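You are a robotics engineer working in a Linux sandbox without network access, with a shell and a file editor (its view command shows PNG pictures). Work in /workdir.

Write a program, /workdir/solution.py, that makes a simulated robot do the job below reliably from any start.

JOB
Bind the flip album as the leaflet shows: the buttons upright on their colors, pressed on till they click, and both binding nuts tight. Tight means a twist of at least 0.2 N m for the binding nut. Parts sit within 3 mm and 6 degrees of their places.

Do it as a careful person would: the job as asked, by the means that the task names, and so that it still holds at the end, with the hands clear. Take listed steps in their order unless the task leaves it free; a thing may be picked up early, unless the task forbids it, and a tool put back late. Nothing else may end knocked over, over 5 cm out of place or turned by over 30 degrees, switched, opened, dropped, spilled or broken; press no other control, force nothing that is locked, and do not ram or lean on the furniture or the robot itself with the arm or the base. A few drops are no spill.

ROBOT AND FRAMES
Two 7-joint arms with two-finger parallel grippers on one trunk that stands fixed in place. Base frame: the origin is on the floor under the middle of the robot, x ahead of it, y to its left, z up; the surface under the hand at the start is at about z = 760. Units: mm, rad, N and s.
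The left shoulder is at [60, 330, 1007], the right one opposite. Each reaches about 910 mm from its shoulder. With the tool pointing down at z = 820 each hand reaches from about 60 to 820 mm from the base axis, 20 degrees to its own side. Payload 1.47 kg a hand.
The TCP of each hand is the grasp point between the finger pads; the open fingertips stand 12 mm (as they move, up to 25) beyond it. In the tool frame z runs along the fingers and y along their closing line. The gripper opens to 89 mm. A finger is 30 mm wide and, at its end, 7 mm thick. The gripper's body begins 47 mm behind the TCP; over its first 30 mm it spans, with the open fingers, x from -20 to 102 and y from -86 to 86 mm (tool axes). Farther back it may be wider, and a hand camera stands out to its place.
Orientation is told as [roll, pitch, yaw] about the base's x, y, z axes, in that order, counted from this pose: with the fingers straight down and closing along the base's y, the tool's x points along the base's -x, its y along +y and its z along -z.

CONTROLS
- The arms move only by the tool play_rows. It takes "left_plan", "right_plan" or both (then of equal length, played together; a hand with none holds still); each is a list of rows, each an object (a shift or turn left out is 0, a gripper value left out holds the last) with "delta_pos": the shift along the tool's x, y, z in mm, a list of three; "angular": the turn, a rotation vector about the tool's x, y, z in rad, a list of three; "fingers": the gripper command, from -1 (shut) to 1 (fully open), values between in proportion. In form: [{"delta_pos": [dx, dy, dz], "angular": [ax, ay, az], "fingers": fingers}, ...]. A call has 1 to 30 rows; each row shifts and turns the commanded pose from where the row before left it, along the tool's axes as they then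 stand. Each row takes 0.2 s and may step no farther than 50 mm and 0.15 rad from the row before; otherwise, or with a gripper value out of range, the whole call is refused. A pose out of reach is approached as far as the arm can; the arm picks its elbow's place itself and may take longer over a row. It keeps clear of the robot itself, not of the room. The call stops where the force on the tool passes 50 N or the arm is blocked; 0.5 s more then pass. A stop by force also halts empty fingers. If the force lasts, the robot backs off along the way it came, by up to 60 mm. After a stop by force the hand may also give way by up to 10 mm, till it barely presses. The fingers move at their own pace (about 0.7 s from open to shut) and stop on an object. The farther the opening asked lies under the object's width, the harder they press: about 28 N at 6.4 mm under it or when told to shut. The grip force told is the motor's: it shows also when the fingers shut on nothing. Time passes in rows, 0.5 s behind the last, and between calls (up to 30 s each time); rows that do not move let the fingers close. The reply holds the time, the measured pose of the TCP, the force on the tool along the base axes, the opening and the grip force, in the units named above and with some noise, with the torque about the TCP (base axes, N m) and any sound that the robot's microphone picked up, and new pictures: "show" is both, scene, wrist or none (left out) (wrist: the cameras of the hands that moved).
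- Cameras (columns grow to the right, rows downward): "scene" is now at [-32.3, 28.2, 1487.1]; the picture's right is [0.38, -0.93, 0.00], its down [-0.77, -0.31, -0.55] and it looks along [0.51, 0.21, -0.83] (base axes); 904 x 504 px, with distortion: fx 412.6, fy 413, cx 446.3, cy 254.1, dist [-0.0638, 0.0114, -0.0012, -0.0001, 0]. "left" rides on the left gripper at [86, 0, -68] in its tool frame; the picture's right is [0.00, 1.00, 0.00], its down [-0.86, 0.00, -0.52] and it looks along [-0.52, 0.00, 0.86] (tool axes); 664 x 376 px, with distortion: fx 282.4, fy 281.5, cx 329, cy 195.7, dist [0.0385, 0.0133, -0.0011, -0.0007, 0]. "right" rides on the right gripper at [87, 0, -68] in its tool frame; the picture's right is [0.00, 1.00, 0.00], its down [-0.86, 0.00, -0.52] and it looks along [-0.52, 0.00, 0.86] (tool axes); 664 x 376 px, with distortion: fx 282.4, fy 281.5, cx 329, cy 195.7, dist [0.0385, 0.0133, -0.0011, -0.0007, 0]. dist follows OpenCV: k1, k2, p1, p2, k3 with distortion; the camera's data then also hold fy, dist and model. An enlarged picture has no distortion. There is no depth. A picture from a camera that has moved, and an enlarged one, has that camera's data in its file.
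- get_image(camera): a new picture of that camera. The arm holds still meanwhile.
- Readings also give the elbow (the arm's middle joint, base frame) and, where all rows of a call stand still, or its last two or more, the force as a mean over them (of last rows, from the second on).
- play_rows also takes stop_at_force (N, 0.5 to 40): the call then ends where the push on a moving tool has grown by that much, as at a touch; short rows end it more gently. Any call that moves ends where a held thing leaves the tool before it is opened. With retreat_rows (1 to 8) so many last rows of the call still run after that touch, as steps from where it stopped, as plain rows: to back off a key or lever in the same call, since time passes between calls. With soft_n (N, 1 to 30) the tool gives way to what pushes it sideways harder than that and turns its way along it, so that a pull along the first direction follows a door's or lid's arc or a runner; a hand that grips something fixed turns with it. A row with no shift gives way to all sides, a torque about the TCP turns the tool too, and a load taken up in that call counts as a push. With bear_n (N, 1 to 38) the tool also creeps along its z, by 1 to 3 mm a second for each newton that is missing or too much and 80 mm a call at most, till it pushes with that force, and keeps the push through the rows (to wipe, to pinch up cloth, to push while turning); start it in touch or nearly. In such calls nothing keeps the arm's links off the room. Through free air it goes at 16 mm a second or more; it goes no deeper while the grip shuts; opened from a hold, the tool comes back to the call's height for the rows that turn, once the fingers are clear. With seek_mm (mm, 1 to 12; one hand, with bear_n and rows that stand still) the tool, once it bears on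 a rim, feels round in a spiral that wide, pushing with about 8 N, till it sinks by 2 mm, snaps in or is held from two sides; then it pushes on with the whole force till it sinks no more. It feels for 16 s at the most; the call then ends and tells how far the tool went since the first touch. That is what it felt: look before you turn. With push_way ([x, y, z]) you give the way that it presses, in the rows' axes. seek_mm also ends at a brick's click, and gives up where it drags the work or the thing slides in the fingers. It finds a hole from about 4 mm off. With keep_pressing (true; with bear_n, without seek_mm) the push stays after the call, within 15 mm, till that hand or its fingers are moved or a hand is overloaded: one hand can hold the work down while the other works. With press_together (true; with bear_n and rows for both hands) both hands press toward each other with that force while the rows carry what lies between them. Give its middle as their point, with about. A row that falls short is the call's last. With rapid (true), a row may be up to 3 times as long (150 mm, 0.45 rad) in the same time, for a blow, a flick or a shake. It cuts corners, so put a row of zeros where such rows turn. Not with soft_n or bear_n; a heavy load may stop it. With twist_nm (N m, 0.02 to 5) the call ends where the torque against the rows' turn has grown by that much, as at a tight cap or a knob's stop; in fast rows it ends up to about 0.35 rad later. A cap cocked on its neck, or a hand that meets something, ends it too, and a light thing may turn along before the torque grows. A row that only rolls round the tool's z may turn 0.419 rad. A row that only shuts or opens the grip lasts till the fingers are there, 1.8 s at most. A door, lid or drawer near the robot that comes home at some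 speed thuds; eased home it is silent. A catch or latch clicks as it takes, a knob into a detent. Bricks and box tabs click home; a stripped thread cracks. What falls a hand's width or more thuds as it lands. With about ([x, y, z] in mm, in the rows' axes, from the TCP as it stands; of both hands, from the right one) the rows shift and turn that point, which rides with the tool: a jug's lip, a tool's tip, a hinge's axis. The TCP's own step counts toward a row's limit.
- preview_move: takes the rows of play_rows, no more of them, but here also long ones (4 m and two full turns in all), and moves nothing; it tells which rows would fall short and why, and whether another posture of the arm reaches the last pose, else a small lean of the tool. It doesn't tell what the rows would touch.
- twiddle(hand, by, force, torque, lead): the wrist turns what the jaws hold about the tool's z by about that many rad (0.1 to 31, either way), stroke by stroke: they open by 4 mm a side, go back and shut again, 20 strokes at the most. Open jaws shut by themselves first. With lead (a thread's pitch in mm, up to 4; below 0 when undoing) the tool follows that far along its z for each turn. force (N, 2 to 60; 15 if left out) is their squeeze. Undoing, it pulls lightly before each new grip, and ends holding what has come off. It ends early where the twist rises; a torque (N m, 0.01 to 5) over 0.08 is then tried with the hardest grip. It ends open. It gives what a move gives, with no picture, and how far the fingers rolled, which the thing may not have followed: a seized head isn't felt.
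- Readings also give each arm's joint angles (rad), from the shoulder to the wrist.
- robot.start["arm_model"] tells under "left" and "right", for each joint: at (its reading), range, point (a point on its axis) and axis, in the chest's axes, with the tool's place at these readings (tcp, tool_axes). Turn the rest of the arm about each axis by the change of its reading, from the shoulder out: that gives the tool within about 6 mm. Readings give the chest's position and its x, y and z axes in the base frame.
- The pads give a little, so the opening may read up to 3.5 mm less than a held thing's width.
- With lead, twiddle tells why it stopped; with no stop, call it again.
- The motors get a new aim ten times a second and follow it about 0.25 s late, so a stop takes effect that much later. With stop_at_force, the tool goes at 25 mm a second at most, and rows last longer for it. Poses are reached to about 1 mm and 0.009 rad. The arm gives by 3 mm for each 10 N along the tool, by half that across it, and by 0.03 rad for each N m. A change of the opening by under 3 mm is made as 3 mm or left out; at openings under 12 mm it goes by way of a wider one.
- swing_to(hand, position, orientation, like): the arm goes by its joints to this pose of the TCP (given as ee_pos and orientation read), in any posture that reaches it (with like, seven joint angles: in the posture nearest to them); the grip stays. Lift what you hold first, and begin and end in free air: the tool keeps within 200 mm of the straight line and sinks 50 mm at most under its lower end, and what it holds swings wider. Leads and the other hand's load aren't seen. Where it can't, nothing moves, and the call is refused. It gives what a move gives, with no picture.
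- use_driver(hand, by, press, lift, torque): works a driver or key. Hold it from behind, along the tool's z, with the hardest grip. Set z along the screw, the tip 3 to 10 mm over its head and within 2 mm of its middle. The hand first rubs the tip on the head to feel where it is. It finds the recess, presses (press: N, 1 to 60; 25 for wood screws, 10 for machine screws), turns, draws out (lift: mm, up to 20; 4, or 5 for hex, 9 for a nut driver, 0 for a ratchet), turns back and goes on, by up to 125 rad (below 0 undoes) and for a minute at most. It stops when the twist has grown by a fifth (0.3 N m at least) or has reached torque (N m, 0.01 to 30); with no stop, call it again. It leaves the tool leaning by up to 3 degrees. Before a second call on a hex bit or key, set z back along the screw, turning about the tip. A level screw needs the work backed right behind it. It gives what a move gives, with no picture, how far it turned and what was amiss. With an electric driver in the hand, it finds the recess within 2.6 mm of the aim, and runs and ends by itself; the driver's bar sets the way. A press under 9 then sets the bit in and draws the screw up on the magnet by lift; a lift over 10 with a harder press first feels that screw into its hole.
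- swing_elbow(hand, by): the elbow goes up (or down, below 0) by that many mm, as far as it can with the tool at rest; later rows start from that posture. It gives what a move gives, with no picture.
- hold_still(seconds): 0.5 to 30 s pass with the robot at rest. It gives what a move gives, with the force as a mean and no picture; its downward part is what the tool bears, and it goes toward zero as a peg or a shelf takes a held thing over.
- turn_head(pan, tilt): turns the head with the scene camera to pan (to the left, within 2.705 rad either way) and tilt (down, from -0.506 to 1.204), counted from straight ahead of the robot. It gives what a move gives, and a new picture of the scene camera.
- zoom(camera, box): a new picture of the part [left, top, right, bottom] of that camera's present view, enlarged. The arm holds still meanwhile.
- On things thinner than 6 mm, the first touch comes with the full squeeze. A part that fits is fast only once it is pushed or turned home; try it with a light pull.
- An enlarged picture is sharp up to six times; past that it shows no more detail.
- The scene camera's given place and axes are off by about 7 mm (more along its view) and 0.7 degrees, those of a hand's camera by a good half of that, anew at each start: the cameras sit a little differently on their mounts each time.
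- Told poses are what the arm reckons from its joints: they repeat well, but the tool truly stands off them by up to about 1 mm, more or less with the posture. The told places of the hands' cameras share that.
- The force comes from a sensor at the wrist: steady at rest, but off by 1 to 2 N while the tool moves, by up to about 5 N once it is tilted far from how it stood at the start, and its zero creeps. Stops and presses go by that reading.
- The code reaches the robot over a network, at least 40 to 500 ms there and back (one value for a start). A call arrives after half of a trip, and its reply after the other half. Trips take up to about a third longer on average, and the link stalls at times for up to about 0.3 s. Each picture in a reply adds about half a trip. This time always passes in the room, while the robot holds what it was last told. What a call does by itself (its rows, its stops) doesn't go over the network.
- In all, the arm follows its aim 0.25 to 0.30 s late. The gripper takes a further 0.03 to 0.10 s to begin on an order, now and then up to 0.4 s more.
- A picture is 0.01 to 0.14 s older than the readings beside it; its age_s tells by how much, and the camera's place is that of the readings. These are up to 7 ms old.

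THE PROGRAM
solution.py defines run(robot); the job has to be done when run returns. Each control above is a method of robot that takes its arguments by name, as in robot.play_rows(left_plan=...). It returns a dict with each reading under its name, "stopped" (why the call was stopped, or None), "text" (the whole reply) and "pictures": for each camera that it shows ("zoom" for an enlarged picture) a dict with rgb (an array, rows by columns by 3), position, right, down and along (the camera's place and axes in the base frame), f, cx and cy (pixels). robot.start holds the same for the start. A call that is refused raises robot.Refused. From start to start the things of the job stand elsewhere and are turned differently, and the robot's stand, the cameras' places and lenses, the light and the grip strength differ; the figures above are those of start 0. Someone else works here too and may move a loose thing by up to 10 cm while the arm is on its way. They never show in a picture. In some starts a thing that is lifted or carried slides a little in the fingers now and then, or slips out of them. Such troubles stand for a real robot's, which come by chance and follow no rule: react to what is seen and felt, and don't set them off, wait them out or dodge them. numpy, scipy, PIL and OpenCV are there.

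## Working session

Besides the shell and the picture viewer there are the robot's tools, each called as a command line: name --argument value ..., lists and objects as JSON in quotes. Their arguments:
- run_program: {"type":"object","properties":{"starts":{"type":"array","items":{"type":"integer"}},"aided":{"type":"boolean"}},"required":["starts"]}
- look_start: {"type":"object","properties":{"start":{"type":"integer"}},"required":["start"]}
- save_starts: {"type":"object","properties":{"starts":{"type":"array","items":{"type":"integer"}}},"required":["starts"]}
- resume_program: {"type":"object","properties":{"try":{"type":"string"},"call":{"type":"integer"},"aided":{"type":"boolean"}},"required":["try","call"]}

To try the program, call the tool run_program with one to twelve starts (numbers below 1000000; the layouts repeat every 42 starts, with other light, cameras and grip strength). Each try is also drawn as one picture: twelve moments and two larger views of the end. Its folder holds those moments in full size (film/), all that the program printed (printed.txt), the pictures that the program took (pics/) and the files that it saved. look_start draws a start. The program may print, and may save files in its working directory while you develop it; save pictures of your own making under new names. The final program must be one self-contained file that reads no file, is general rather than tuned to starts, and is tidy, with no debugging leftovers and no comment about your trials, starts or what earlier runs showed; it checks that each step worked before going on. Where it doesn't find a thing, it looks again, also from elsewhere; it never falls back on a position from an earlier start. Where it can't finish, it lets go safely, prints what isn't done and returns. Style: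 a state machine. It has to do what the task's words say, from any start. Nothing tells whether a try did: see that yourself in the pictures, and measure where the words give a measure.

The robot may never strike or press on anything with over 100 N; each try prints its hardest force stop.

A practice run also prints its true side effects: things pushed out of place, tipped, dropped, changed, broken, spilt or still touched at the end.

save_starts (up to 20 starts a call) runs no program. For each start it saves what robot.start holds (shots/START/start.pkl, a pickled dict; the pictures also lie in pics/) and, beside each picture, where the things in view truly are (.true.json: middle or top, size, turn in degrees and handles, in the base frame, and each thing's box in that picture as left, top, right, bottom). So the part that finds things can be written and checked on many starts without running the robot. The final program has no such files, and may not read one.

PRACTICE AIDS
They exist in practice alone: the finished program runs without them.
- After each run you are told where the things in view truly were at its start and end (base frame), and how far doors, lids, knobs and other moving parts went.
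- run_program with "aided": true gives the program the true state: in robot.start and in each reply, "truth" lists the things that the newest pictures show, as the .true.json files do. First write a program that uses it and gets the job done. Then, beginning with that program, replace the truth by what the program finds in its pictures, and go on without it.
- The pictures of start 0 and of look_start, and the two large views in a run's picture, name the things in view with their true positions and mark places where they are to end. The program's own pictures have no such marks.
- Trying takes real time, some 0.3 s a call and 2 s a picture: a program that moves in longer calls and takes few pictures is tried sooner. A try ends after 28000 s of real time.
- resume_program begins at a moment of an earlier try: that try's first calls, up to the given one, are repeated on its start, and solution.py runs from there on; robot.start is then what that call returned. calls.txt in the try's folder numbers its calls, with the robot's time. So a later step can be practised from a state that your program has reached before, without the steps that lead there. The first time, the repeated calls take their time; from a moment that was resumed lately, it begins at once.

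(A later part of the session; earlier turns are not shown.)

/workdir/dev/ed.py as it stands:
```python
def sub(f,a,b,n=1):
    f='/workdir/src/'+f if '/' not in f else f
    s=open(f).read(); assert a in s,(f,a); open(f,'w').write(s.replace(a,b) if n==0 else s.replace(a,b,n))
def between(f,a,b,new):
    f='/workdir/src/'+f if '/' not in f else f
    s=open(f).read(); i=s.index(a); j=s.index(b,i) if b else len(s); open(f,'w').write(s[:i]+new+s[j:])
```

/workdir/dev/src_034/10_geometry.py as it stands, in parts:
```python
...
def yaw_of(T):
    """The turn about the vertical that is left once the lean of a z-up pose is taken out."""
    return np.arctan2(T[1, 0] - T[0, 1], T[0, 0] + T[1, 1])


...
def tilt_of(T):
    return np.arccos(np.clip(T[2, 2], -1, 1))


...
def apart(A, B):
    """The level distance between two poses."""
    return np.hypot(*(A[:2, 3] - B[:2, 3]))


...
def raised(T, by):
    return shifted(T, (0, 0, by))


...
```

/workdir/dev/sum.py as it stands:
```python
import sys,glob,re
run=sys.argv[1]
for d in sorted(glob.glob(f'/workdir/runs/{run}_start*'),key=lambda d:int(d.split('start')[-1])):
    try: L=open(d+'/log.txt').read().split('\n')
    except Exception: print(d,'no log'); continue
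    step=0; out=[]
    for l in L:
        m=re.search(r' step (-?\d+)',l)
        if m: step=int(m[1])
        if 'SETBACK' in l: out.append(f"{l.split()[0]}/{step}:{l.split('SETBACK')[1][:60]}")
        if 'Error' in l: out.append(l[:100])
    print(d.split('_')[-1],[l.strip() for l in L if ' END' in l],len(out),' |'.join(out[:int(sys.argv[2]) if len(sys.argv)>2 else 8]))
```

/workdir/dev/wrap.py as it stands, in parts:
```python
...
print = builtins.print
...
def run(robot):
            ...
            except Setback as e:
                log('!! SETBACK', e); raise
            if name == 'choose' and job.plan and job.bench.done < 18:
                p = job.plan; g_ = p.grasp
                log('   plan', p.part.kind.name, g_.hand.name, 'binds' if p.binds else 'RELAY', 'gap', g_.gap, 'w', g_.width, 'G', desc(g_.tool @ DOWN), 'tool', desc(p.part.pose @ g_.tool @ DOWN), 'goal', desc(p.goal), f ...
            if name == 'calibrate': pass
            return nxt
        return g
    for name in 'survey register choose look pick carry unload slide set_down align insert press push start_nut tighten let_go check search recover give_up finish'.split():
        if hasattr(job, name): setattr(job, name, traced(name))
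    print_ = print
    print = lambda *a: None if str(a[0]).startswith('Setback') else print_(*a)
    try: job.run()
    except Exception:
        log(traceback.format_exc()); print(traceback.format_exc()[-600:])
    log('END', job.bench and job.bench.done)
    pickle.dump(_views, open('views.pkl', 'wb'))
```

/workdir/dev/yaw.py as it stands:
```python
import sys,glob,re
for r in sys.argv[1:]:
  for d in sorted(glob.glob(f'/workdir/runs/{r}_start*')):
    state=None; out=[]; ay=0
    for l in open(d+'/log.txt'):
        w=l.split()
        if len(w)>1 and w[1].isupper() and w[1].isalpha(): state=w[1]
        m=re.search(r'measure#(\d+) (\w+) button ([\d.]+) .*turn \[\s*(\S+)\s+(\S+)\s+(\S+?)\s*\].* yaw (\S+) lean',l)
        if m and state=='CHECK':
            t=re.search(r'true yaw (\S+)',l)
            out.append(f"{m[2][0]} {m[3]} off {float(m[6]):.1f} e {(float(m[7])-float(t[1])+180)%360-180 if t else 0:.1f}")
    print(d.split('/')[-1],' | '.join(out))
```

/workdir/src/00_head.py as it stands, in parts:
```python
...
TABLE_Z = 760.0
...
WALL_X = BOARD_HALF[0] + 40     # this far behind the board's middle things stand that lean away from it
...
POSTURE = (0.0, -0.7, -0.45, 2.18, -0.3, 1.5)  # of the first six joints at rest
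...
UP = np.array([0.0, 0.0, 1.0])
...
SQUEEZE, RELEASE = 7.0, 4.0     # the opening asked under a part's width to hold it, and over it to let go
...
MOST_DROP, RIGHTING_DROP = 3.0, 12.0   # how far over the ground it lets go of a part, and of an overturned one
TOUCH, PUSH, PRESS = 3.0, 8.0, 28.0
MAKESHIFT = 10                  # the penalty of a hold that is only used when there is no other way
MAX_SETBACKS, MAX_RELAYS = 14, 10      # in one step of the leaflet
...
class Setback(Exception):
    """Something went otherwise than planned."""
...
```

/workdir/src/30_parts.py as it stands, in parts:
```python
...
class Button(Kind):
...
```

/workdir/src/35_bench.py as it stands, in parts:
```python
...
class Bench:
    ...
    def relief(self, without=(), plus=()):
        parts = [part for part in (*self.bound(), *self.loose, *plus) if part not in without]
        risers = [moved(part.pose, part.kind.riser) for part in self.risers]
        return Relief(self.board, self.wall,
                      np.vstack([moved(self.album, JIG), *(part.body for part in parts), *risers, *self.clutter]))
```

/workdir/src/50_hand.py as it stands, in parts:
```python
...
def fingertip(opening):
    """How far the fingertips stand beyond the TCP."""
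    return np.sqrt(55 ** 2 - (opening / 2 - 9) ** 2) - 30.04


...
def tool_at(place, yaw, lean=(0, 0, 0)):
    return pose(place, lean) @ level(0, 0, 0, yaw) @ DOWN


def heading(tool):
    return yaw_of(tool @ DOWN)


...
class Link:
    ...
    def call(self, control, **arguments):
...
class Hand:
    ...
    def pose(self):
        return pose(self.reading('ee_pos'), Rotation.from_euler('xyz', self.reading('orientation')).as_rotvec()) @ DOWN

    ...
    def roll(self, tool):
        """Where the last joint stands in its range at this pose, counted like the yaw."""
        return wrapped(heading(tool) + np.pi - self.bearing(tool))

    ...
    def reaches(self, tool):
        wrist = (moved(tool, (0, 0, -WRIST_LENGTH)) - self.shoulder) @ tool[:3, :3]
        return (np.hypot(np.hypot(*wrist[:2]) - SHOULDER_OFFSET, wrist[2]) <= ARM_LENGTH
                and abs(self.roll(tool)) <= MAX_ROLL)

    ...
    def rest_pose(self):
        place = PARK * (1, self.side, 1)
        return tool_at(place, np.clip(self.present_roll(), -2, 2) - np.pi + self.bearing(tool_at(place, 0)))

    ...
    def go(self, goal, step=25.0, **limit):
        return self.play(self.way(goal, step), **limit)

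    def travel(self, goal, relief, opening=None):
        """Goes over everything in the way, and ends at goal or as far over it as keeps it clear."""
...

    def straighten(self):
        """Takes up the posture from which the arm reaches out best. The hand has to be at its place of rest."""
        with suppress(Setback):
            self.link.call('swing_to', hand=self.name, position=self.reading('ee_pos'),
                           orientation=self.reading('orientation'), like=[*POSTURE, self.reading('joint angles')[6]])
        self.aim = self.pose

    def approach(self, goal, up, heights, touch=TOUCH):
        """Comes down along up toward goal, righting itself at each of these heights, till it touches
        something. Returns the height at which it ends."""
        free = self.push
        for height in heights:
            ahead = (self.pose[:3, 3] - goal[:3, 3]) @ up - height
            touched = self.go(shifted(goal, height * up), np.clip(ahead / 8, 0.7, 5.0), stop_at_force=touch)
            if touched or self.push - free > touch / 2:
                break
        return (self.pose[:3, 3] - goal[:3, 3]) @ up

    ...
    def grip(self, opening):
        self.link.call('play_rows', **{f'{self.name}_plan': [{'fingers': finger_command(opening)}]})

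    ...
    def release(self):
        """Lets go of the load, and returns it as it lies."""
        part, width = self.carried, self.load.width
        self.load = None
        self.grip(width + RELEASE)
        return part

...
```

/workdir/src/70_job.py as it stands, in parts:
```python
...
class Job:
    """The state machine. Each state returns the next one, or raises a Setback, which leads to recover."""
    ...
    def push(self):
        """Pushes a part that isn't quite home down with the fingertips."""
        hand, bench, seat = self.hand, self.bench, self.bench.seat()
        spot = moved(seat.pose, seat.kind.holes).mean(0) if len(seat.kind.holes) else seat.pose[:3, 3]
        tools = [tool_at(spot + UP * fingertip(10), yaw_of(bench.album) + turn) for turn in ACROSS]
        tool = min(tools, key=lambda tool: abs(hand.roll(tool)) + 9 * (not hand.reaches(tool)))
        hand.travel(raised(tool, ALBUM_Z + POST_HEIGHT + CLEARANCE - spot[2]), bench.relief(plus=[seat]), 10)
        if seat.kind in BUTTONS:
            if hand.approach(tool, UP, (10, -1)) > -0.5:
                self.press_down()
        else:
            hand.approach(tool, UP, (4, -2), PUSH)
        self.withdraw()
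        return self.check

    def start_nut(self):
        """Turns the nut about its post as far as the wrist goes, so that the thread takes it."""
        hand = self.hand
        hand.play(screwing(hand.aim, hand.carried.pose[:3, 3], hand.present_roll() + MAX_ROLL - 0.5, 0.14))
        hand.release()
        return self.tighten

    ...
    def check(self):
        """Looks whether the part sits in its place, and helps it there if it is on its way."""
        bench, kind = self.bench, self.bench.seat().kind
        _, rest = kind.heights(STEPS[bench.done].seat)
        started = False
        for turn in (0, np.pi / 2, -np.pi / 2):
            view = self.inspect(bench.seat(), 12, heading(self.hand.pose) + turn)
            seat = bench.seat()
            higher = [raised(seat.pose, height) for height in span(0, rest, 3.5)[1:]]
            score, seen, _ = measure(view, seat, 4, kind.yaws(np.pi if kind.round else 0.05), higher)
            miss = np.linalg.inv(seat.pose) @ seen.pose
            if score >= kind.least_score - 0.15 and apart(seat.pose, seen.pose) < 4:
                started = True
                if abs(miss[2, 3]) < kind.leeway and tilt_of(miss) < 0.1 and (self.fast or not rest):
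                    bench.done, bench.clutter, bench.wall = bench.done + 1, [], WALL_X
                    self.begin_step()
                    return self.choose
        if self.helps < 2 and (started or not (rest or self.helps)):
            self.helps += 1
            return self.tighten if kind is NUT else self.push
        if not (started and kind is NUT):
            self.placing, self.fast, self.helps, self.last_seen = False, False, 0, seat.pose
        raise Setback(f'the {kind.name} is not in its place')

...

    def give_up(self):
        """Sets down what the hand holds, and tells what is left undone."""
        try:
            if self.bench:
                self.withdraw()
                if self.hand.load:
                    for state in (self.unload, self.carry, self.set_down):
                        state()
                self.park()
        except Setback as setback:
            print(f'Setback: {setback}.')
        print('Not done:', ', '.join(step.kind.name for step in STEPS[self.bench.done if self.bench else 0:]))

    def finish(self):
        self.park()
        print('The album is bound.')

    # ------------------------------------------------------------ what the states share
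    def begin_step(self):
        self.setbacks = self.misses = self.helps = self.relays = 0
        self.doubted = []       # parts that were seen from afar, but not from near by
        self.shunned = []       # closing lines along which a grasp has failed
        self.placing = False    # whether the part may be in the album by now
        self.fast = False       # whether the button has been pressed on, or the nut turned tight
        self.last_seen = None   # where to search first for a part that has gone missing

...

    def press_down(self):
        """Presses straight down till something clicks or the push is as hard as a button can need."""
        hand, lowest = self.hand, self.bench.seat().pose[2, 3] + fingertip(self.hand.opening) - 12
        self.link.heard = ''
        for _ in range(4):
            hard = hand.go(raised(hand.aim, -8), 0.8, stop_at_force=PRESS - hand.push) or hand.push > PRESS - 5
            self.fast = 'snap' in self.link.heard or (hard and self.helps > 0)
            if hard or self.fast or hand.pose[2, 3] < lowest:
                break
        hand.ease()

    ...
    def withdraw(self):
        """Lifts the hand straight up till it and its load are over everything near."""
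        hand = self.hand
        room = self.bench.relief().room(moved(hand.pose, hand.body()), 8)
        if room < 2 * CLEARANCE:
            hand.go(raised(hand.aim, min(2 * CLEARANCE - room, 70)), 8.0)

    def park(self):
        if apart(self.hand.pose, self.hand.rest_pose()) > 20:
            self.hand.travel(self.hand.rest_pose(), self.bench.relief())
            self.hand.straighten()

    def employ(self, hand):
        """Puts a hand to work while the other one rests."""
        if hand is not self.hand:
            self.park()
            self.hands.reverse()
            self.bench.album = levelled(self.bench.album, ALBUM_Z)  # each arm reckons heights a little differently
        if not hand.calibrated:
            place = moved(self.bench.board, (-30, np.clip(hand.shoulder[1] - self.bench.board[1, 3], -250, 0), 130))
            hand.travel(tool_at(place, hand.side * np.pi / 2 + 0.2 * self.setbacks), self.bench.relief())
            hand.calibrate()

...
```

resume_program --try "034_start8" --call 331 --aided true

```text
start 8: the program ran to its end; ended at 557 s after 8 calls; force stops 0; side effects: none; picture: runs/037_start8/film.png
truly, at the start (base frame, mm): spacer strip middle [387.0, -90.0, 778.0], turned -90.0 degrees; green album page middle [423.0, 395.0, 779.0], turned -90.0 degrees; spacer strip middle [431.0, -90.0, 778.0], turned -90.0 degrees; cream album page middle [527.0, 550.0, 779.0], turned -90.0 degrees; spacer strip middle [475.0, -90.0, 778.0], turned -90.0 degrees; purple album page middle [423.0, 65.0, 779.0], turned -90.0 degrees; spacer strip middle [519.0, -90.0, 778.0], turned -90.0 degrees; orange album page middle [423.0, 550.0, 779.0], turned -90.0 degrees; spacer strip middle [563.0, -90.0,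 778.0], turned -90.0 degrees; album front cover middle [527.0, 395.0, 778.0], turned -90.0 degrees; washer middle [395.0, 260.0, 776.0], turned -90.0 degrees; washer middle [395.0, 200.0, 776.0], turned -90.0 degrees; pumpkin button middle [516.0, 59.0, 771.0], turned 174.0 degrees; ghost button middle [571.0, 34.0, 771.0], turned 103.0 degrees; cat button middle [548.0, 176.0, 771.0], turned 65.0 degrees; bat button middle [432.0, 212.0, 771.0], turned 94.0 degrees
truly, at the end (base frame, mm): green album page middle [475.0, 230.0, 791.0], turned -90.0 degrees; cream album page middle [475.0, 230.0, 799.0], turned -90.0 degrees; purple album page middle [475.0, 230.0, 806.0], turned -90.0 degrees; orange album page middle [475.0, 231.0, 814.0], turned -90.0 degrees; album front cover middle [475.0, 231.0, 822.0], turned -91.0 degrees; washer middle [395.0, 260.0, 776.0], turned -90.0 degrees; washer middle [395.0, 200.0, 776.0], turned -90.0 degrees; pumpkin button middle [463.0, 273.0, 826.0], turned -90.0 degrees; ghost button middle [462.0, 245.0, 826.0], turned -103.0 degrees; cat button middle [548.0, 176.0, 771.0], turned 65.0 degrees; bat button middle [432.0, 212.0, 771.0], turned 94.0 degrees; binding nut middle [602.0, 310.0, 769.0], turned -174.0 degrees; binding nut middle [596.0, 438.0, 769.0], turned 105.0 degrees; album back cover middle [475.0, 230.0, 806.0], turned -90.0 degrees; album parts board middle [475.0, 230.0, 770.0], turned -90.0 degrees; album leaflet middle [730.0, 302.0, 895.0], turned -90.0 degrees
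start [462.7, 244.1, 846.9] [0.005, -0.017, 1.576] [0.2, 0.1, 1.3] [-0.04, -0.01, 0.01] 22.1 None None [('album front cover', -90.0), ('ghost button', -90.0)]
0 [462.7, 244.2, 847.0] [0.005, -0.017, 1.541] [0.2, 0.0, 0.9] [0.0, 0.01, 0.04] 22.1 None None [('album front cover', -91.0), ('ghost button', -92.0)]
1 [462.6, 244.2, 847.0] [0.005, -0.018, 1.501] [-0.1, 0.0, 0.6] [0.0, 0.01, 0.04] 22.1 None None [('album front cover', -91.0), ('ghost button', -94.0)]
2 [462.6, 244.2, 847.0] [0.007, -0.018, 1.457] [0.1, -0.1, 0.6] [0.0, 0.04, 0.04] 22.1 None None [('album front cover', -91.0), ('ghost button', -97.0)]
3 [462.5, 244.2, 847.0] [0.007, -0.017, 1.419] [0.0, 0.2, 0.3] [-0.04, 0.03, 0.04] 22.1 None None [('album front cover', -91.0), ('ghost button', -99.0)]
4 [462.5, 244.2, 847.0] [0.007, -0.018, 1.379] [-0.1, -0.2, 0.3] [0.02, 0.03, 0.04] 22.1 None None [('album front cover', -91.0), ('ghost button', -101.0)]
5 [462.5, 244.2, 847.0] [0.007, -0.018, 1.34] [0.0, 0.0, 0.4] [0.0, 0.04, 0.04] 22.1 None None [('album front cover', -91.0), ('ghost button', -103.0)]
open [462.3, 244.0, 847.1] [0.01, -0.016, 1.34] [0.0, -0.2, 0.5] [0.02, 0.02, 0.0] 31.3 None None [('album front cover', -91.0), ('ghost button', -103.0)]
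up [462.3, 243.0, 906.9] [0.009, -0.016, 1.34] [0.3, 0.2, 0.0] [-0.03, 0.06, 0.0] 31.3 None None [('album front cover', -91.0), ('ghost button', -103.0)]
```

```bash
cd /workdir; PYTHONPATH=dev python - <<'E'
from ed import *
between('50_hand.py','    def straighten(self):','    def approach(','''    def straighten(self):
        """Swings to the place of rest from near by, into the posture from which the arm reaches out best."""
        rest = self.rest_pose()
        if np.linalg.norm(self.pose[:3, 3] - rest[:3, 3]) > 150:
            raise Setback(f'the {self.name} arm does not get to its place of rest')
        with suppress(Setback):
            self.link.call('swing_to', hand=self.name, position=rest[:3, 3].tolist(), orientation=[0, 0, float(heading(rest))],
                           like=[*POSTURE, float(self.side * self.roll(rest))])
        self.aim = self.pose

''')
between('70_job.py','    def park(self):','    def employ(','''    def park(self):
        hand = self.hand
        if hand.wound or apart(hand.pose, hand.rest_pose()) > 20:
            with suppress(Setback):
                hand.travel(hand.rest_pose(), self.bench.relief())
            hand.straighten()

''')
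between('70_job.py','    def give_up(self):','    def finish(','''    def give_up(self):
        """Sets down what the hand holds, if need be right where it is, and tells what is left undone."""
        hand = self.hand
        with suppress(Setback):
            for state in (self.withdraw, self.unload, self.carry, self.set_down) if hand.load else ():
                state()
        with suppress(Setback):
            if hand.load:
                hand.approach(raised(hand.aim, TABLE_Z - hand.pose[2, 3]), UP, (0,))
                hand.release()
            if self.bench:
                self.withdraw()
                self.park()
        print('Not done:', ', '.join(step.kind.name for step in STEPS[self.bench.done if self.bench else 0:]))

''')
sub('70_job.py','''    def finish(self):
        self.park()
''','''    def finish(self):
        with suppress(Setback):
            self.park()
''')
sub('70_job.py','''        tools = [tool_at(spot + UP * fingertip(10), yaw_of(bench.album) + turn) for turn in ACROSS]
        tool = min(tools, key=lambda tool: abs(hand.roll(tool)) + 9 * (not hand.reaches(tool)))
''','''        tool = self.across_album(spot + UP * fingertip(10))
''')
sub('70_job.py','''    def start_nut(self):''','''    def swivel(self):
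        """Turns a button upright on its peg, in strokes that are short enough for the gap between its neighbours."""
        hand, seat, width = self.hand, self.bench.seat(), 2 * Button.radius
        strokes = int(abs(self.skew) / 0.4) + 1
        tool = self.across_album(seat.pose[:3, 3] + UP * (fingertip(width) - 7))
        first, last = (tool_at(tool[:3, 3], heading(tool) + share * self.skew / strokes) for share in (0.5, -0.5))
        hand.travel(raised(first, 20), self.bench.relief(plus=[seat]), width + 2 * RELEASE)
        if hand.approach(first, UP, (10, 0)) > 2.5:
            raise Setback('the fingers do not get round the button')
        for _ in range(strokes):
            hand.go(first)
            hand.grip(width - SQUEEZE)
            hand.go(last)
            hand.grip(width + RELEASE)
        self.withdraw()
        return self.check

    def start_nut(self):''')
sub('70_job.py','''                if abs(miss[2, 3]) < kind.leeway and tilt_of(miss) < 0.1 and (self.fast or not rest):
                    bench.done, bench.clutter, bench.wall = bench.done + 1, [], WALL_X
''','''                if abs(miss[2, 3]) < kind.leeway and tilt_of(miss) < 0.1 and (self.fast or not rest):
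                    self.skew = yaw_of(miss)
                    if kind in BUTTONS and score >= kind.least_score and abs(self.skew) > MOST_SKEW:
                        self.relays += 1
                        return self.swivel if self.relays <= MAX_RELAYS else self.give_up
                    bench.done, bench.clutter, bench.wall = bench.done + 1, [], WALL_X
''')
sub('70_job.py','''        self.last_seen = None   # where''','''        self.skew = 0.0         # how far the part has shown to be turned in its place
        self.last_seen = None   # where''')
sub('70_job.py','''    def press_down(self):''','''    def across_album(self, place):
        """The tool's pose at this place, with the fingers closing across the row of buttons."""
        tools = [tool_at(place, yaw_of(self.bench.album) + turn) for turn in ACROSS]
        return min(tools, key=lambda tool: abs(self.hand.roll(tool)) + 9 * (not self.hand.reaches(tool)))

    def press_down(self):''')
sub('00_head.py','''TOUCH, PUSH, PRESS''','''MOST_SKEW = 0.06                # of a button that counts as upright
TOUCH, PUSH, PRESS''')
sub('/workdir/dev/wrap.py',"press push start_nut","press push swivel start_nut")
E
cat dev/exp_off.py; cat > dev/exp_skew.py <<'E'

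# ---- experiment: put buttons on askew
_insert, _press = Job.insert, Job.press
def insert_(self):
    k = self.bench.done
    if 10 <= k < 14:
        a = (0.1, -0.5, 2.5, -0.2)[k - 10]
        self.plan = self.plan._replace(grasp=self.plan.grasp._replace(tool=self.plan.grasp.tool))
        if k == 12 and not getattr(self, 'spun', 0):
            self.spun = 1
    return _insert(self)
def let_go_(self):
    k = self.bench.done
    if 10 <= k < 14 and not getattr(self, f'sp{k}', 0):
        setattr(self, f'sp{k}', 1)
        self.hand.release(); self.withdraw()
        self.skew = (0.1, -0.5, 2.5, -0.2)[k - 10]
        return self.swivel
    return _let_go(self)
_let_go = Job.let_go
Job.let_go = let_go_
E
./build.sh; cat dev/exp_skew.py >> solution.py
```

```text
# ---- experiment: deliberate offsets at the first try
_ins = Job.insert
_rng = np.random.default_rng(1)
def _insert(self):
    if self.misses == 0 and self.hand.load.kind not in BUTTONS and EXP[0]:
        a = _rng.uniform(0, 2 * np.pi); r = _rng.uniform(0.7, 1.3)
        off = r * np.array([np.cos(a), np.sin(a), 0])
        log('   OFFSET', off)
        self.bench.album = shifted(self.bench.album, off)
    return _ins(self)
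Job.insert = _insert
EXP = [True]
```

run_program --starts '[10,15,18,13,7,42,43,44]' --aided true

```text
start 10: the program ran to its end; ended at 1371 s after 694 calls; force stops 0; side effects: none; picture: runs/038_start10/film.png
truly, at the start (base frame, mm): spacer strip middle [437.0, -290.0, 778.0], turned -90.0 degrees; green album page middle [473.0, 195.0, 779.0], turned -90.0 degrees; spacer strip middle [481.0, -290.0, 778.0], turned -90.0 degrees; cream album page middle [577.0, 350.0, 779.0], turned -90.0 degrees; spacer strip middle [525.0, -290.0, 778.0], turned -90.0 degrees; purple album page middle [473.0, -135.0, 779.0], turned -90.0 degrees; spacer strip middle [569.0, -290.0, 778.0], turned -90.0 degrees; orange album page middle [473.0, 350.0, 779.0], turned -90.0 degrees; spacer strip middle [613.0, -290.0, 778.0], turned -90.0 degrees; album front cover middle [577.0, 195.0, 778.0], turned -90.0 degrees; washer middle [445.0, 60.0, 776.0], turned -90.0 degrees; washer middle [445.0, 0.0, 776.0], turned -90.0 degrees; pumpkin button middle [544.0, -73.0, 771.0], turned -5.0 degrees; ghost button middle [621.0, -187.0, 771.0], turned -73.0 degrees; cat button middle [639.0, -75.0, 771.0], turned 109.0 degrees; bat button middle [635.0, 302.0, 771.0], turned -83.0 degrees
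truly, at the end (base frame, mm): spacer strip middle [545.0, 30.0, 816.0], turned -90.0 degrees; green album page middle [525.0, 29.0, 791.0], turned -90.0 degrees; spacer strip middle [545.0, 29.0, 800.0], turned -90.0 degrees; cream album page middle [525.0, 29.0, 799.0], turned -90.0 degrees; spacer strip middle [545.0, 30.0, 784.0], turned -91.0 degrees; purple album page middle [525.0, 30.0, 807.0], turned -90.0 degrees; spacer strip middle [545.0, 29.0, 792.0], turned -90.0 degrees; orange album page middle [525.0, 29.0, 815.0], turned -90.0 degrees; spacer strip middle [545.0, 29.0, 808.0], turned -90.0 degrees; album front cover middle [526.0, 29.0, 822.0], turned -91.0 degrees; washer middle [546.0, 69.0, 823.0], turned 13.0 degrees; washer middle [545.0, -11.0, 823.0], turned 12.0 degrees; pumpkin button middle [513.0, 71.0, 827.0], turned -92.0 degrees; ghost button middle [513.0, 43.0, 827.0], turned -89.0 degrees; cat button middle [512.0, 15.0, 827.0], turned -93.0 degrees; bat button middle [512.0, -13.0, 827.0], turned -91.0 degrees
The album is bound.

start 15: the program ran to its end; ended at 1665 s after 715 calls; force stops 0; side effects: none; picture: runs/038_start15/film.png
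truly, at the start (base frame, mm): spacer strip middle [487.0, -140.0, 778.0], turned -90.0 degrees; green album page middle [523.0, 345.0, 779.0], turned -90.0 degrees; spacer strip middle [531.0, -140.0, 778.0], turned -90.0 degrees; cream album page middle [627.0, 500.0, 779.0], turned -90.0 degrees; spacer strip middle [575.0, -140.0, 778.0], turned -90.0 degrees; purple album page middle [523.0, 15.0, 779.0], turned -90.0 degrees; spacer strip middle [619.0, -140.0, 778.0], turned -90.0 degrees; orange album page middle [523.0, 500.0, 779.0], turned -90.0 degrees; spacer strip middle [663.0, -140.0, 778.0], turned -90.0 degrees; album front cover middle [627.0, 345.0, 778.0], turned -90.0 degrees; washer middle [495.0, 210.0, 776.0], turned -90.0 degrees; washer middle [495.0, 150.0, 776.0], turned -90.0 degrees; pumpkin button middle [701.0, 65.0, 768.0], turned -175.0 degrees; ghost button middle [648.0, 120.0, 771.0], turned -164.0 degrees; cat button middle [616.0, 32.0, 771.0], turned -159.0 degrees; bat button middle [461.0, 110.0, 771.0], turned -101.0 degrees
truly, at the end (base frame, mm): spacer strip middle [595.0, 179.0, 808.0], turned -90.0 degrees; green album page middle [575.0, 179.0, 791.0], turned -90.0 degrees; spacer strip middle [595.0, 179.0, 800.0], turned -90.0 degrees; cream album page middle [575.0, 179.0, 799.0], turned -90.0 degrees; spacer strip middle [595.0, 179.0, 784.0], turned -90.0 degrees; purple album page middle [575.0, 179.0, 807.0], turned -90.0 degrees; spacer strip middle [595.0, 179.0, 792.0], turned 90.0 degrees; orange album page middle [575.0, 179.0, 815.0], turned -90.0 degrees; spacer strip middle [595.0, 179.0, 816.0], turned 90.0 degrees; album front cover middle [575.0, 179.0, 822.0], turned -91.0 degrees; washer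 middle [595.0, 219.0, 823.0], turned 52.0 degrees; washer middle [595.0, 140.0, 823.0], turned 30.0 degrees; pumpkin button middle [563.0, 221.0, 827.0], turned -92.0 degrees; ghost button middle [562.0, 193.0, 827.0], turned -86.0 degrees; cat button middle [562.0, 165.0, 827.0], turned -91.0 degrees; bat button middle [562.0, 137.0, 827.0], turned -88.0 degrees
The album is bound.

start 18: the program ran to its end; ended at 1516 s after 763 calls; force stops 0; side effects: none; picture: runs/038_start18/film.png
truly, at the start (base frame, mm): spacer strip middle [437.0, -190.0, 778.0], turned -90.0 degrees; green album page middle [473.0, 295.0, 779.0], turned -90.0 degrees; spacer strip middle [481.0, -190.0, 778.0], turned -90.0 degrees; cream album page middle [577.0, 450.0, 779.0], turned -90.0 degrees; spacer strip middle [525.0, -190.0, 778.0], turned -90.0 degrees; purple album page middle [473.0, -35.0, 779.0], turned -90.0 degrees; spacer strip middle [569.0, -190.0, 778.0], turned -90.0 degrees; orange album page middle [473.0, 450.0, 779.0], turned -90.0 degrees; spacer strip middle [613.0, -190.0, 778.0], turned -90.0 degrees; album front cover middle [577.0, 295.0, 778.0], turned -90.0 degrees; washer middle [445.0, 160.0, 776.0], turned -90.0 degrees; washer middle [445.0, 100.0, 776.0], turned -90.0 degrees; pumpkin button middle [586.0, 138.0, 771.0], turned -104.0 degrees; ghost button middle [653.0, -111.0, 765.0], turned 61.0 degrees; cat button middle [630.0, -65.0, 771.0], turned -51.0 degrees; bat button middle [647.0, 256.0, 769.0], turned 45.0 degrees
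truly, at the end (base frame, mm): spacer strip middle [545.0, 130.0, 816.0], turned -90.0 degrees; green album page middle [525.0, 130.0, 791.0], turned -90.0 degrees; spacer strip middle [546.0, 129.0, 800.0], turned -90.0 degrees; cream album page middle [526.0, 130.0, 799.0], turned -90.0 degrees; spacer strip middle [546.0, 129.0, 784.0], turned -90.0 degrees; purple album page middle [525.0, 130.0, 807.0], turned -90.0 degrees; spacer strip middle [545.0, 129.0, 792.0], turned -90.0 degrees; orange album page middle [525.0, 130.0, 815.0], turned -90.0 degrees; spacer strip middle [546.0, 129.0, 808.0], turned -90.0 degrees; album front cover middle [526.0, 130.0, 822.0], turned -90.0 degrees; washer middle [545.0, 170.0, 823.0], turned 52.0 degrees; washer middle [545.0, 89.0, 823.0], turned 23.0 degrees; pumpkin button middle [513.0, 172.0, 827.0], turned -91.0 degrees; ghost button middle [513.0, 144.0, 827.0], turned -89.0 degrees; cat button middle [513.0, 116.0, 827.0], turned -92.0 degrees; bat button middle [513.0, 88.0, 827.0], turned -89.0 degrees
The album is bound.

start 13: the program ran to its end; ended at 1556 s after 790 calls; force stops 0; side effects: none; picture: runs/038_start13/film.png
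truly, at the start (base frame, mm): spacer strip middle [537.0, -190.0, 778.0], turned -90.0 degrees; green album page middle [573.0, 295.0, 779.0], turned -90.0 degrees; spacer strip middle [581.0, -190.0, 778.0], turned -90.0 degrees; cream album page middle [677.0, 450.0, 779.0], turned -90.0 degrees; spacer strip middle [625.0, -190.0, 778.0], turned -90.0 degrees; purple album page middle [573.0, -35.0, 779.0], turned -90.0 degrees; spacer strip middle [669.0, -190.0, 778.0], turned -90.0 degrees; orange album page middle [573.0, 450.0, 779.0], turned -90.0 degrees; spacer strip middle [713.0, -190.0, 778.0], turned -90.0 degrees; album front cover middle [677.0, 295.0, 778.0], turned -90.0 degrees; washer middle [545.0, 160.0, 776.0], turned -90.0 degrees; washer middle [545.0, 100.0, 776.0], turned -90.0 degrees; pumpkin button middle [502.0, 200.0, 768.0], turned 111.0 degrees; ghost button middle [665.0, -46.0, 771.0], turned -105.0 degrees; cat button middle [557.0, 61.0, 771.0], turned -39.0 degrees; bat button middle [504.0, -186.0, 769.0], turned 167.0 degrees
truly, at the end (base frame, mm): spacer strip middle [645.0, 129.0, 792.0], turned -90.0 degrees; green album page middle [625.0, 129.0, 791.0], turned -91.0 degrees; spacer strip middle [646.0, 129.0, 784.0], turned 89.0 degrees; cream album page middle [625.0, 130.0, 799.0], turned -91.0 degrees; spacer strip middle [645.0, 129.0, 800.0], turned 89.0 degrees; purple album page middle [625.0, 129.0, 807.0], turned -91.0 degrees; spacer strip middle [645.0, 129.0, 808.0], turned -91.0 degrees; orange album page middle [625.0, 129.0, 815.0], turned -91.0 degrees; spacer strip middle [645.0, 129.0, 816.0], turned -91.0 degrees; album front cover middle [625.0, 129.0, 822.0], turned -91.0 degrees; washer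 middle [646.0, 169.0, 823.0], turned -28.0 degrees; washer middle [645.0, 89.0, 823.0], turned 5.0 degrees; pumpkin button middle [613.0, 172.0, 827.0], turned -91.0 degrees; ghost button middle [613.0, 144.0, 827.0], turned -87.0 degrees; cat button middle [612.0, 116.0, 827.0], turned -92.0 degrees; bat button middle [611.0, 88.0, 827.0], turned -90.0 degrees
The album is bound.

start 7: the program ran to its end; ended at 792 s after 427 calls; force stops 0; side effects: none; picture: runs/038_start7/film.png
truly, at the start (base frame, mm): spacer strip middle [487.0, -340.0, 778.0], turned -90.0 degrees; green album page middle [523.0, 145.0, 779.0], turned -90.0 degrees; spacer strip middle [531.0, -340.0, 778.0], turned -90.0 degrees; cream album page middle [627.0, 300.0, 779.0], turned -90.0 degrees; spacer strip middle [575.0, -340.0, 778.0], turned -90.0 degrees; purple album page middle [523.0, -185.0, 779.0], turned -90.0 degrees; spacer strip middle [619.0, -340.0, 778.0], turned -90.0 degrees; orange album page middle [523.0, 300.0, 779.0], turned -90.0 degrees; spacer strip middle [663.0, -340.0, 778.0], turned -90.0 degrees; album front cover middle [627.0, 145.0, 778.0], turned -90.0 degrees; washer middle [495.0, 10.0, 776.0], turned -90.0 degrees; washer middle [495.0, -50.0, 776.0], turned -90.0 degrees; pumpkin button middle [694.0, -181.0, 770.0], turned 145.0 degrees; ghost button middle [457.0, -162.0, 770.0], turned 45.0 degrees; cat button middle [585.0, -212.0, 771.0], turned 28.0 degrees; bat button middle [694.0, -109.0, 770.0], turned -102.0 degrees
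truly, at the end (base frame, mm): spacer strip middle [595.0, -19.0, 807.0], turned -90.0 degrees; green album page middle [575.0, -19.0, 791.0], turned -90.0 degrees; spacer strip middle [595.0, -19.0, 792.0], turned -90.0 degrees; cream album page middle [575.0, -19.0, 799.0], turned -90.0 degrees; spacer strip middle [625.0, -15.0, 769.0], turned -91.0 degrees; purple album page middle [574.0, -20.0, 806.0], turned -90.0 degrees; spacer strip middle [595.0, -19.0, 784.0], turned -90.0 degrees; orange album page middle [575.0, -20.0, 814.0], turned -90.0 degrees; spacer strip middle [595.0, -20.0, 799.0], turned -90.0 degrees; album front cover middle [627.0, 145.0, 778.0], turned -90.0 degrees; washer middle [495.0, 10.0, 776.0], turned -90.0 degrees; washer middle [495.0, -50.0, 776.0], turned -90.0 degrees; pumpkin button middle [694.0, -181.0, 769.0], turned 146.0 degrees; ghost button middle [457.0, -163.0, 770.0], turned 44.0 degrees; cat button middle [585.0, -212.0, 771.0], turned 28.0 degrees; bat button middle [694.0, -109.0, 769.0], turned -102.0 degrees
Not done: spacer, front cover, pumpkin button, ghost button, cat button, bat button, washer, washer, nut, nut

start 42: the program ran to its end; ended at 1327 s after 664 calls; force stops 0; side effects: none; picture: runs/038_start42/film.png
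truly, at the start (base frame, mm): spacer strip middle [387.0, -140.0, 778.0], turned -90.0 degrees; green album page middle [423.0, 345.0, 779.0], turned -90.0 degrees; spacer strip middle [431.0, -140.0, 778.0], turned -90.0 degrees; cream album page middle [527.0, 500.0, 779.0], turned -90.0 degrees; spacer strip middle [475.0, -140.0, 778.0], turned -90.0 degrees; purple album page middle [423.0, 15.0, 779.0], turned -90.0 degrees; spacer strip middle [519.0, -140.0, 778.0], turned -90.0 degrees; orange album page middle [423.0, 500.0, 779.0], turned -90.0 degrees; spacer strip middle [563.0, -140.0, 778.0], turned -90.0 degrees; album front cover middle [527.0, 345.0, 778.0], turned -90.0 degrees; washer middle [395.0, 210.0, 776.0], turned -90.0 degrees; washer middle [395.0, 150.0, 776.0], turned -90.0 degrees; pumpkin button middle [354.0, 18.0, 769.0], turned -111.0 degrees; ghost button middle [606.0, 75.0, 765.0], turned 5.0 degrees; cat button middle [552.0, -6.0, 771.0], turned 70.0 degrees; bat button middle [584.0, 306.0, 771.0], turned 86.0 degrees
truly, at the end (base frame, mm): spacer strip middle [495.0, 180.0, 816.0], turned -91.0 degrees; green album page middle [475.0, 179.0, 791.0], turned -90.0 degrees; spacer strip middle [495.0, 179.0, 800.0], turned -90.0 degrees; cream album page middle [475.0, 179.0, 799.0], turned -90.0 degrees; spacer strip middle [495.0, 180.0, 784.0], turned -90.0 degrees; purple album page middle [475.0, 179.0, 807.0], turned -90.0 degrees; spacer strip middle [495.0, 179.0, 792.0], turned -90.0 degrees; orange album page middle [475.0, 179.0, 815.0], turned -90.0 degrees; spacer strip middle [495.0, 180.0, 808.0], turned -90.0 degrees; album front cover middle [475.0, 180.0, 822.0], turned -91.0 degrees; washer middle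 [495.0, 220.0, 823.0], turned 50.0 degrees; washer middle [495.0, 140.0, 823.0], turned 5.0 degrees; pumpkin button middle [463.0, 222.0, 827.0], turned -92.0 degrees; ghost button middle [463.0, 194.0, 827.0], turned -88.0 degrees; cat button middle [462.0, 166.0, 827.0], turned -92.0 degrees; bat button middle [462.0, 138.0, 827.0], turned -89.0 degrees
The album is bound.

start 43: the program ran to its end; ended at 1724 s after 739 calls; force stops 0; side effects: none; picture: runs/038_start43/film.png
truly, at the start (base frame, mm): spacer strip middle [387.0, -140.0, 778.0], turned -90.0 degrees; green album page middle [423.0, 345.0, 779.0], turned -90.0 degrees; spacer strip middle [431.0, -140.0, 778.0], turned -90.0 degrees; cream album page middle [527.0, 500.0, 779.0], turned -90.0 degrees; spacer strip middle [475.0, -140.0, 778.0], turned -90.0 degrees; purple album page middle [423.0, 15.0, 779.0], turned -90.0 degrees; spacer strip middle [519.0, -140.0, 778.0], turned -90.0 degrees; orange album page middle [423.0, 500.0, 779.0], turned -90.0 degrees; spacer strip middle [563.0, -140.0, 778.0], turned -90.0 degrees; album front cover middle [527.0, 345.0, 778.0], turned -90.0 degrees; washer middle [395.0, 210.0, 776.0], turned -90.0 degrees; washer middle [395.0, 150.0, 776.0], turned -90.0 degrees; pumpkin button middle [508.0, 73.0, 771.0], turned 131.0 degrees; ghost button middle [582.0, -20.0, 771.0], turned 95.0 degrees; cat button middle [601.0, 102.0, 768.0], turned 57.0 degrees; bat button middle [593.0, 43.0, 770.0], turned -15.0 degrees
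truly, at the end (base frame, mm): spacer strip middle [495.0, 179.0, 816.0], turned -91.0 degrees; green album page middle [475.0, 179.0, 791.0], turned -90.0 degrees; spacer strip middle [495.0, 179.0, 800.0], turned -90.0 degrees; cream album page middle [475.0, 180.0, 799.0], turned -90.0 degrees; spacer strip middle [495.0, 179.0, 784.0], turned -90.0 degrees; purple album page middle [475.0, 180.0, 807.0], turned -90.0 degrees; spacer strip middle [495.0, 180.0, 792.0], turned -90.0 degrees; orange album page middle [475.0, 179.0, 815.0], turned -90.0 degrees; spacer strip middle [495.0, 180.0, 808.0], turned -90.0 degrees; album front cover middle [475.0, 180.0, 822.0], turned -91.0 degrees; washer middle [495.0, 219.0, 823.0], turned 52.0 degrees; washer middle [495.0, 140.0, 823.0], turned 8.0 degrees; pumpkin button middle [463.0, 222.0, 827.0], turned -91.0 degrees; ghost button middle [462.0, 194.0, 827.0], turned -88.0 degrees; cat button middle [462.0, 166.0, 827.0], turned -92.0 degrees; bat button middle [462.0, 138.0, 827.0], turned -89.0 degrees
The album is bound.

start 44: the program ran to its end; ended at 1332 s after 682 calls; force stops 0; side effects: none; picture: runs/038_start44/film.png
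truly, at the start (base frame, mm): spacer strip middle [387.0, -240.0, 778.0], turned -90.0 degrees; green album page middle [423.0, 245.0, 779.0], turned -90.0 degrees; spacer strip middle [431.0, -240.0, 778.0], turned -90.0 degrees; cream album page middle [527.0, 400.0, 779.0], turned -90.0 degrees; spacer strip middle [475.0, -240.0, 778.0], turned -90.0 degrees; purple album page middle [423.0, -85.0, 779.0], turned -90.0 degrees; spacer strip middle [519.0, -240.0, 778.0], turned -90.0 degrees; orange album page middle [423.0, 400.0, 779.0], turned -90.0 degrees; spacer strip middle [563.0, -240.0, 778.0], turned -90.0 degrees; album front cover middle [527.0, 245.0, 778.0], turned -90.0 degrees; washer middle [395.0, 110.0, 776.0], turned -90.0 degrees; washer middle [395.0, 50.0, 776.0], turned -90.0 degrees; pumpkin button middle [609.0, -39.0, 765.0], turned -71.0 degrees; ghost button middle [355.0, 55.0, 769.0], turned 27.0 degrees; cat button middle [517.0, -64.0, 771.0], turned 171.0 degrees; bat button middle [595.0, 204.0, 769.0], turned 8.0 degrees
truly, at the end (base frame, mm): spacer strip middle [496.0, 80.0, 816.0], turned -91.0 degrees; green album page middle [475.0, 80.0, 791.0], turned -90.0 degrees; spacer strip middle [496.0, 79.0, 800.0], turned -90.0 degrees; cream album page middle [476.0, 80.0, 799.0], turned -90.0 degrees; spacer strip middle [495.0, 80.0, 784.0], turned -90.0 degrees; purple album page middle [476.0, 80.0, 807.0], turned -90.0 degrees; spacer strip middle [496.0, 80.0, 792.0], turned -90.0 degrees; orange album page middle [476.0, 80.0, 815.0], turned -91.0 degrees; spacer strip middle [496.0, 80.0, 808.0], turned -90.0 degrees; album front cover middle [476.0, 79.0, 822.0], turned -90.0 degrees; washer middle [496.0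, 119.0, 823.0], turned -109.0 degrees; washer middle [495.0, 40.0, 823.0], turned 60.0 degrees; pumpkin button middle [463.0, 121.0, 827.0], turned -91.0 degrees; ghost button middle [463.0, 93.0, 827.0], turned -86.0 degrees; cat button middle [463.0, 65.0, 827.0], turned -92.0 degrees; bat button middle [463.0, 37.0, 827.0], turned -87.0 degrees
The album is bound.
```

```bash
cd /workdir; python dev/sum.py 038 16; python dev/yaw.py 038
```

```text
start7 ['791.6 END 8'] 13 71.2/0: the spacer slipped out of the fingers |419.8/8: there is no way to pick up the spacer |429.8/8: there is no way to pick up the spacer |490.8/8: the spacer is not where it was seen |520.9/8: the spacer is not where it was seen |568.2/8: the spacer is nowhere to be seen |610.4/8: the spacer is not where it was seen |642.5/8: there is no way to pick up the spacer |651.9/8: there is no way to pick up the spacer |679.0/8: the spacer is not where it was seen |716.6/8: the spacer is not where it was seen |754.8/8: the spacer is not where it was seen |784.4/8: the spacer is not where it was seen
start10 ['1370.8 END 18'] 2 1142.6/17: the fingers met something over the nut |1165.3/17: the fingers met something over the nut
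start13 ['1556.3 END 18'] 2 786.2/12: the cat button slipped out of the fingers |1114.8/16: the nut slipped out of the fingers
start15 ['1664.4 END 18'] 0 
start18 ['1515.5 END 18'] 1 1028.1/16: the nut slipped out of the fingers
start42 ['1327.3 END 18'] 0 
start43 ['1723.4 END 18'] 2 430.7/8: the spacer slipped out of the fingers |1491.3/17: the nut slipped out of the fingers
start44 ['1331.8 END 18'] 0 
038_start10 p 0.94 off -5.4 e 89.8 | p 0.94 off -0.8 e 90.4 | g 0.93 off 28.4 e 89.7 | g 0.93 off 7.2 e 90.4 | g 0.92 off 0.5 e 89.7 | c 0.92 off -136.6 e 89.6 | c 0.93 off -7.8 e 90.4 | c 0.93 off -1.2 e 90.0 | b 0.94 off 10.8 e 89.9 | b 0.94 off -0.3 e 89.9
038_start13 p 0.94 off -5.2 e 90.0 | p 0.95 off 0.3 e 90.5 | g 0.93 off 26.1 e 90.3 | g 0.93 off 3.1 e 90.3 | c 0.93 off -132.7 e 90.5 | c 0.93 off -13.9 e 90.2 | c 0.92 off -4.5 e 89.7 | c 0.92 off -0.2 e 90.0 | b 0.92 off 12.0 e 90.2 | b 0.91 off 6.1 e 90.3 | b 0.92 off 0.7 e 89.9
038_start15 p 0.95 off -5.6 e 89.7 | p 0.95 off -0.5 e 89.8 | g 0.94 off 25.2 e 89.5 | g 0.93 off 3.0 e 90.3 | c 0.94 off -129.5 e 89.9 | c 0.92 off -12.2 e 90.1 | c 0.92 off -6.2 e 90.1 | c 0.94 off -0.3 e 90.0 | b 0.93 off 10.9 e 90.2 | b 0.93 off 1.3 e 89.6
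038_start18 p 0.95 off -5.7 e 90.1 | p 0.95 off -0.4 e 90.5 | g 0.93 off 27.1 e 90.0 | g 0.94 off 5.1 e 90.0 | g 0.93 off 0.4 e 90.2 | c 0.91 off -139.5 e 90.4 | c 0.94 off -5.8 e 90.1 | c 0.93 off -0.4 e 90.5 | b 0.95 off 11.3 e 90.1 | b 0.94 off 0.4 e 90.3
038_start42 p 0.94 off -6.0 e 90.3 | p 0.93 off -0.8 e 89.6 | g 0.92 off 24.5 e 89.9 | g 0.92 off 1.3 e 89.7 | c 0.92 off -132.0 e 90.4 | c 0.92 off -12.1 e 90.3 | c 0.92 off -7.5 e 89.9 | c 0.92 off -0.9 e 90.4 | b 0.94 off 9.9 e 90.3 | b 0.92 off 0.7 e 90.1
038_start43 p 0.94 off -4.6 e 89.7 | p 0.93 off -0.6 e 89.7 | g 0.94 off 25.5 e 89.8 | g 0.94 off 8.6 e 89.9 | g 0.94 off 1.4 e 89.7 | c 0.92 off -118.3 e 90.0 | c 0.95 off -12.9 e 90.3 | c 0.94 off -9.5 e 89.8 | c 0.93 off -5.9 e 90.4 | c 0.93 off -0.8 e 89.5 | b 0.94 off 10.6 e 89.9 | b 0.93 off 8.6 e 89.8 | b 0.94 off 0.3 e 89.6
038_start44 p 0.94 off -4.5 e 90.0 | p 0.93 off -0.2 e 90.3 | g 0.92 off 25.5 e 90.0 | g 0.91 off 3.0 e 90.5 | c 0.92 off -126.8 e 90.7 | c 0.93 off -15.6 e 89.9 | c 0.92 off -8.4 e 90.1 | c 0.93 off -0.7 e 90.8 | b 0.93 off 11.0 e 90.5 | b 0.93 off 2.7 e 90.2
038_start7 
```

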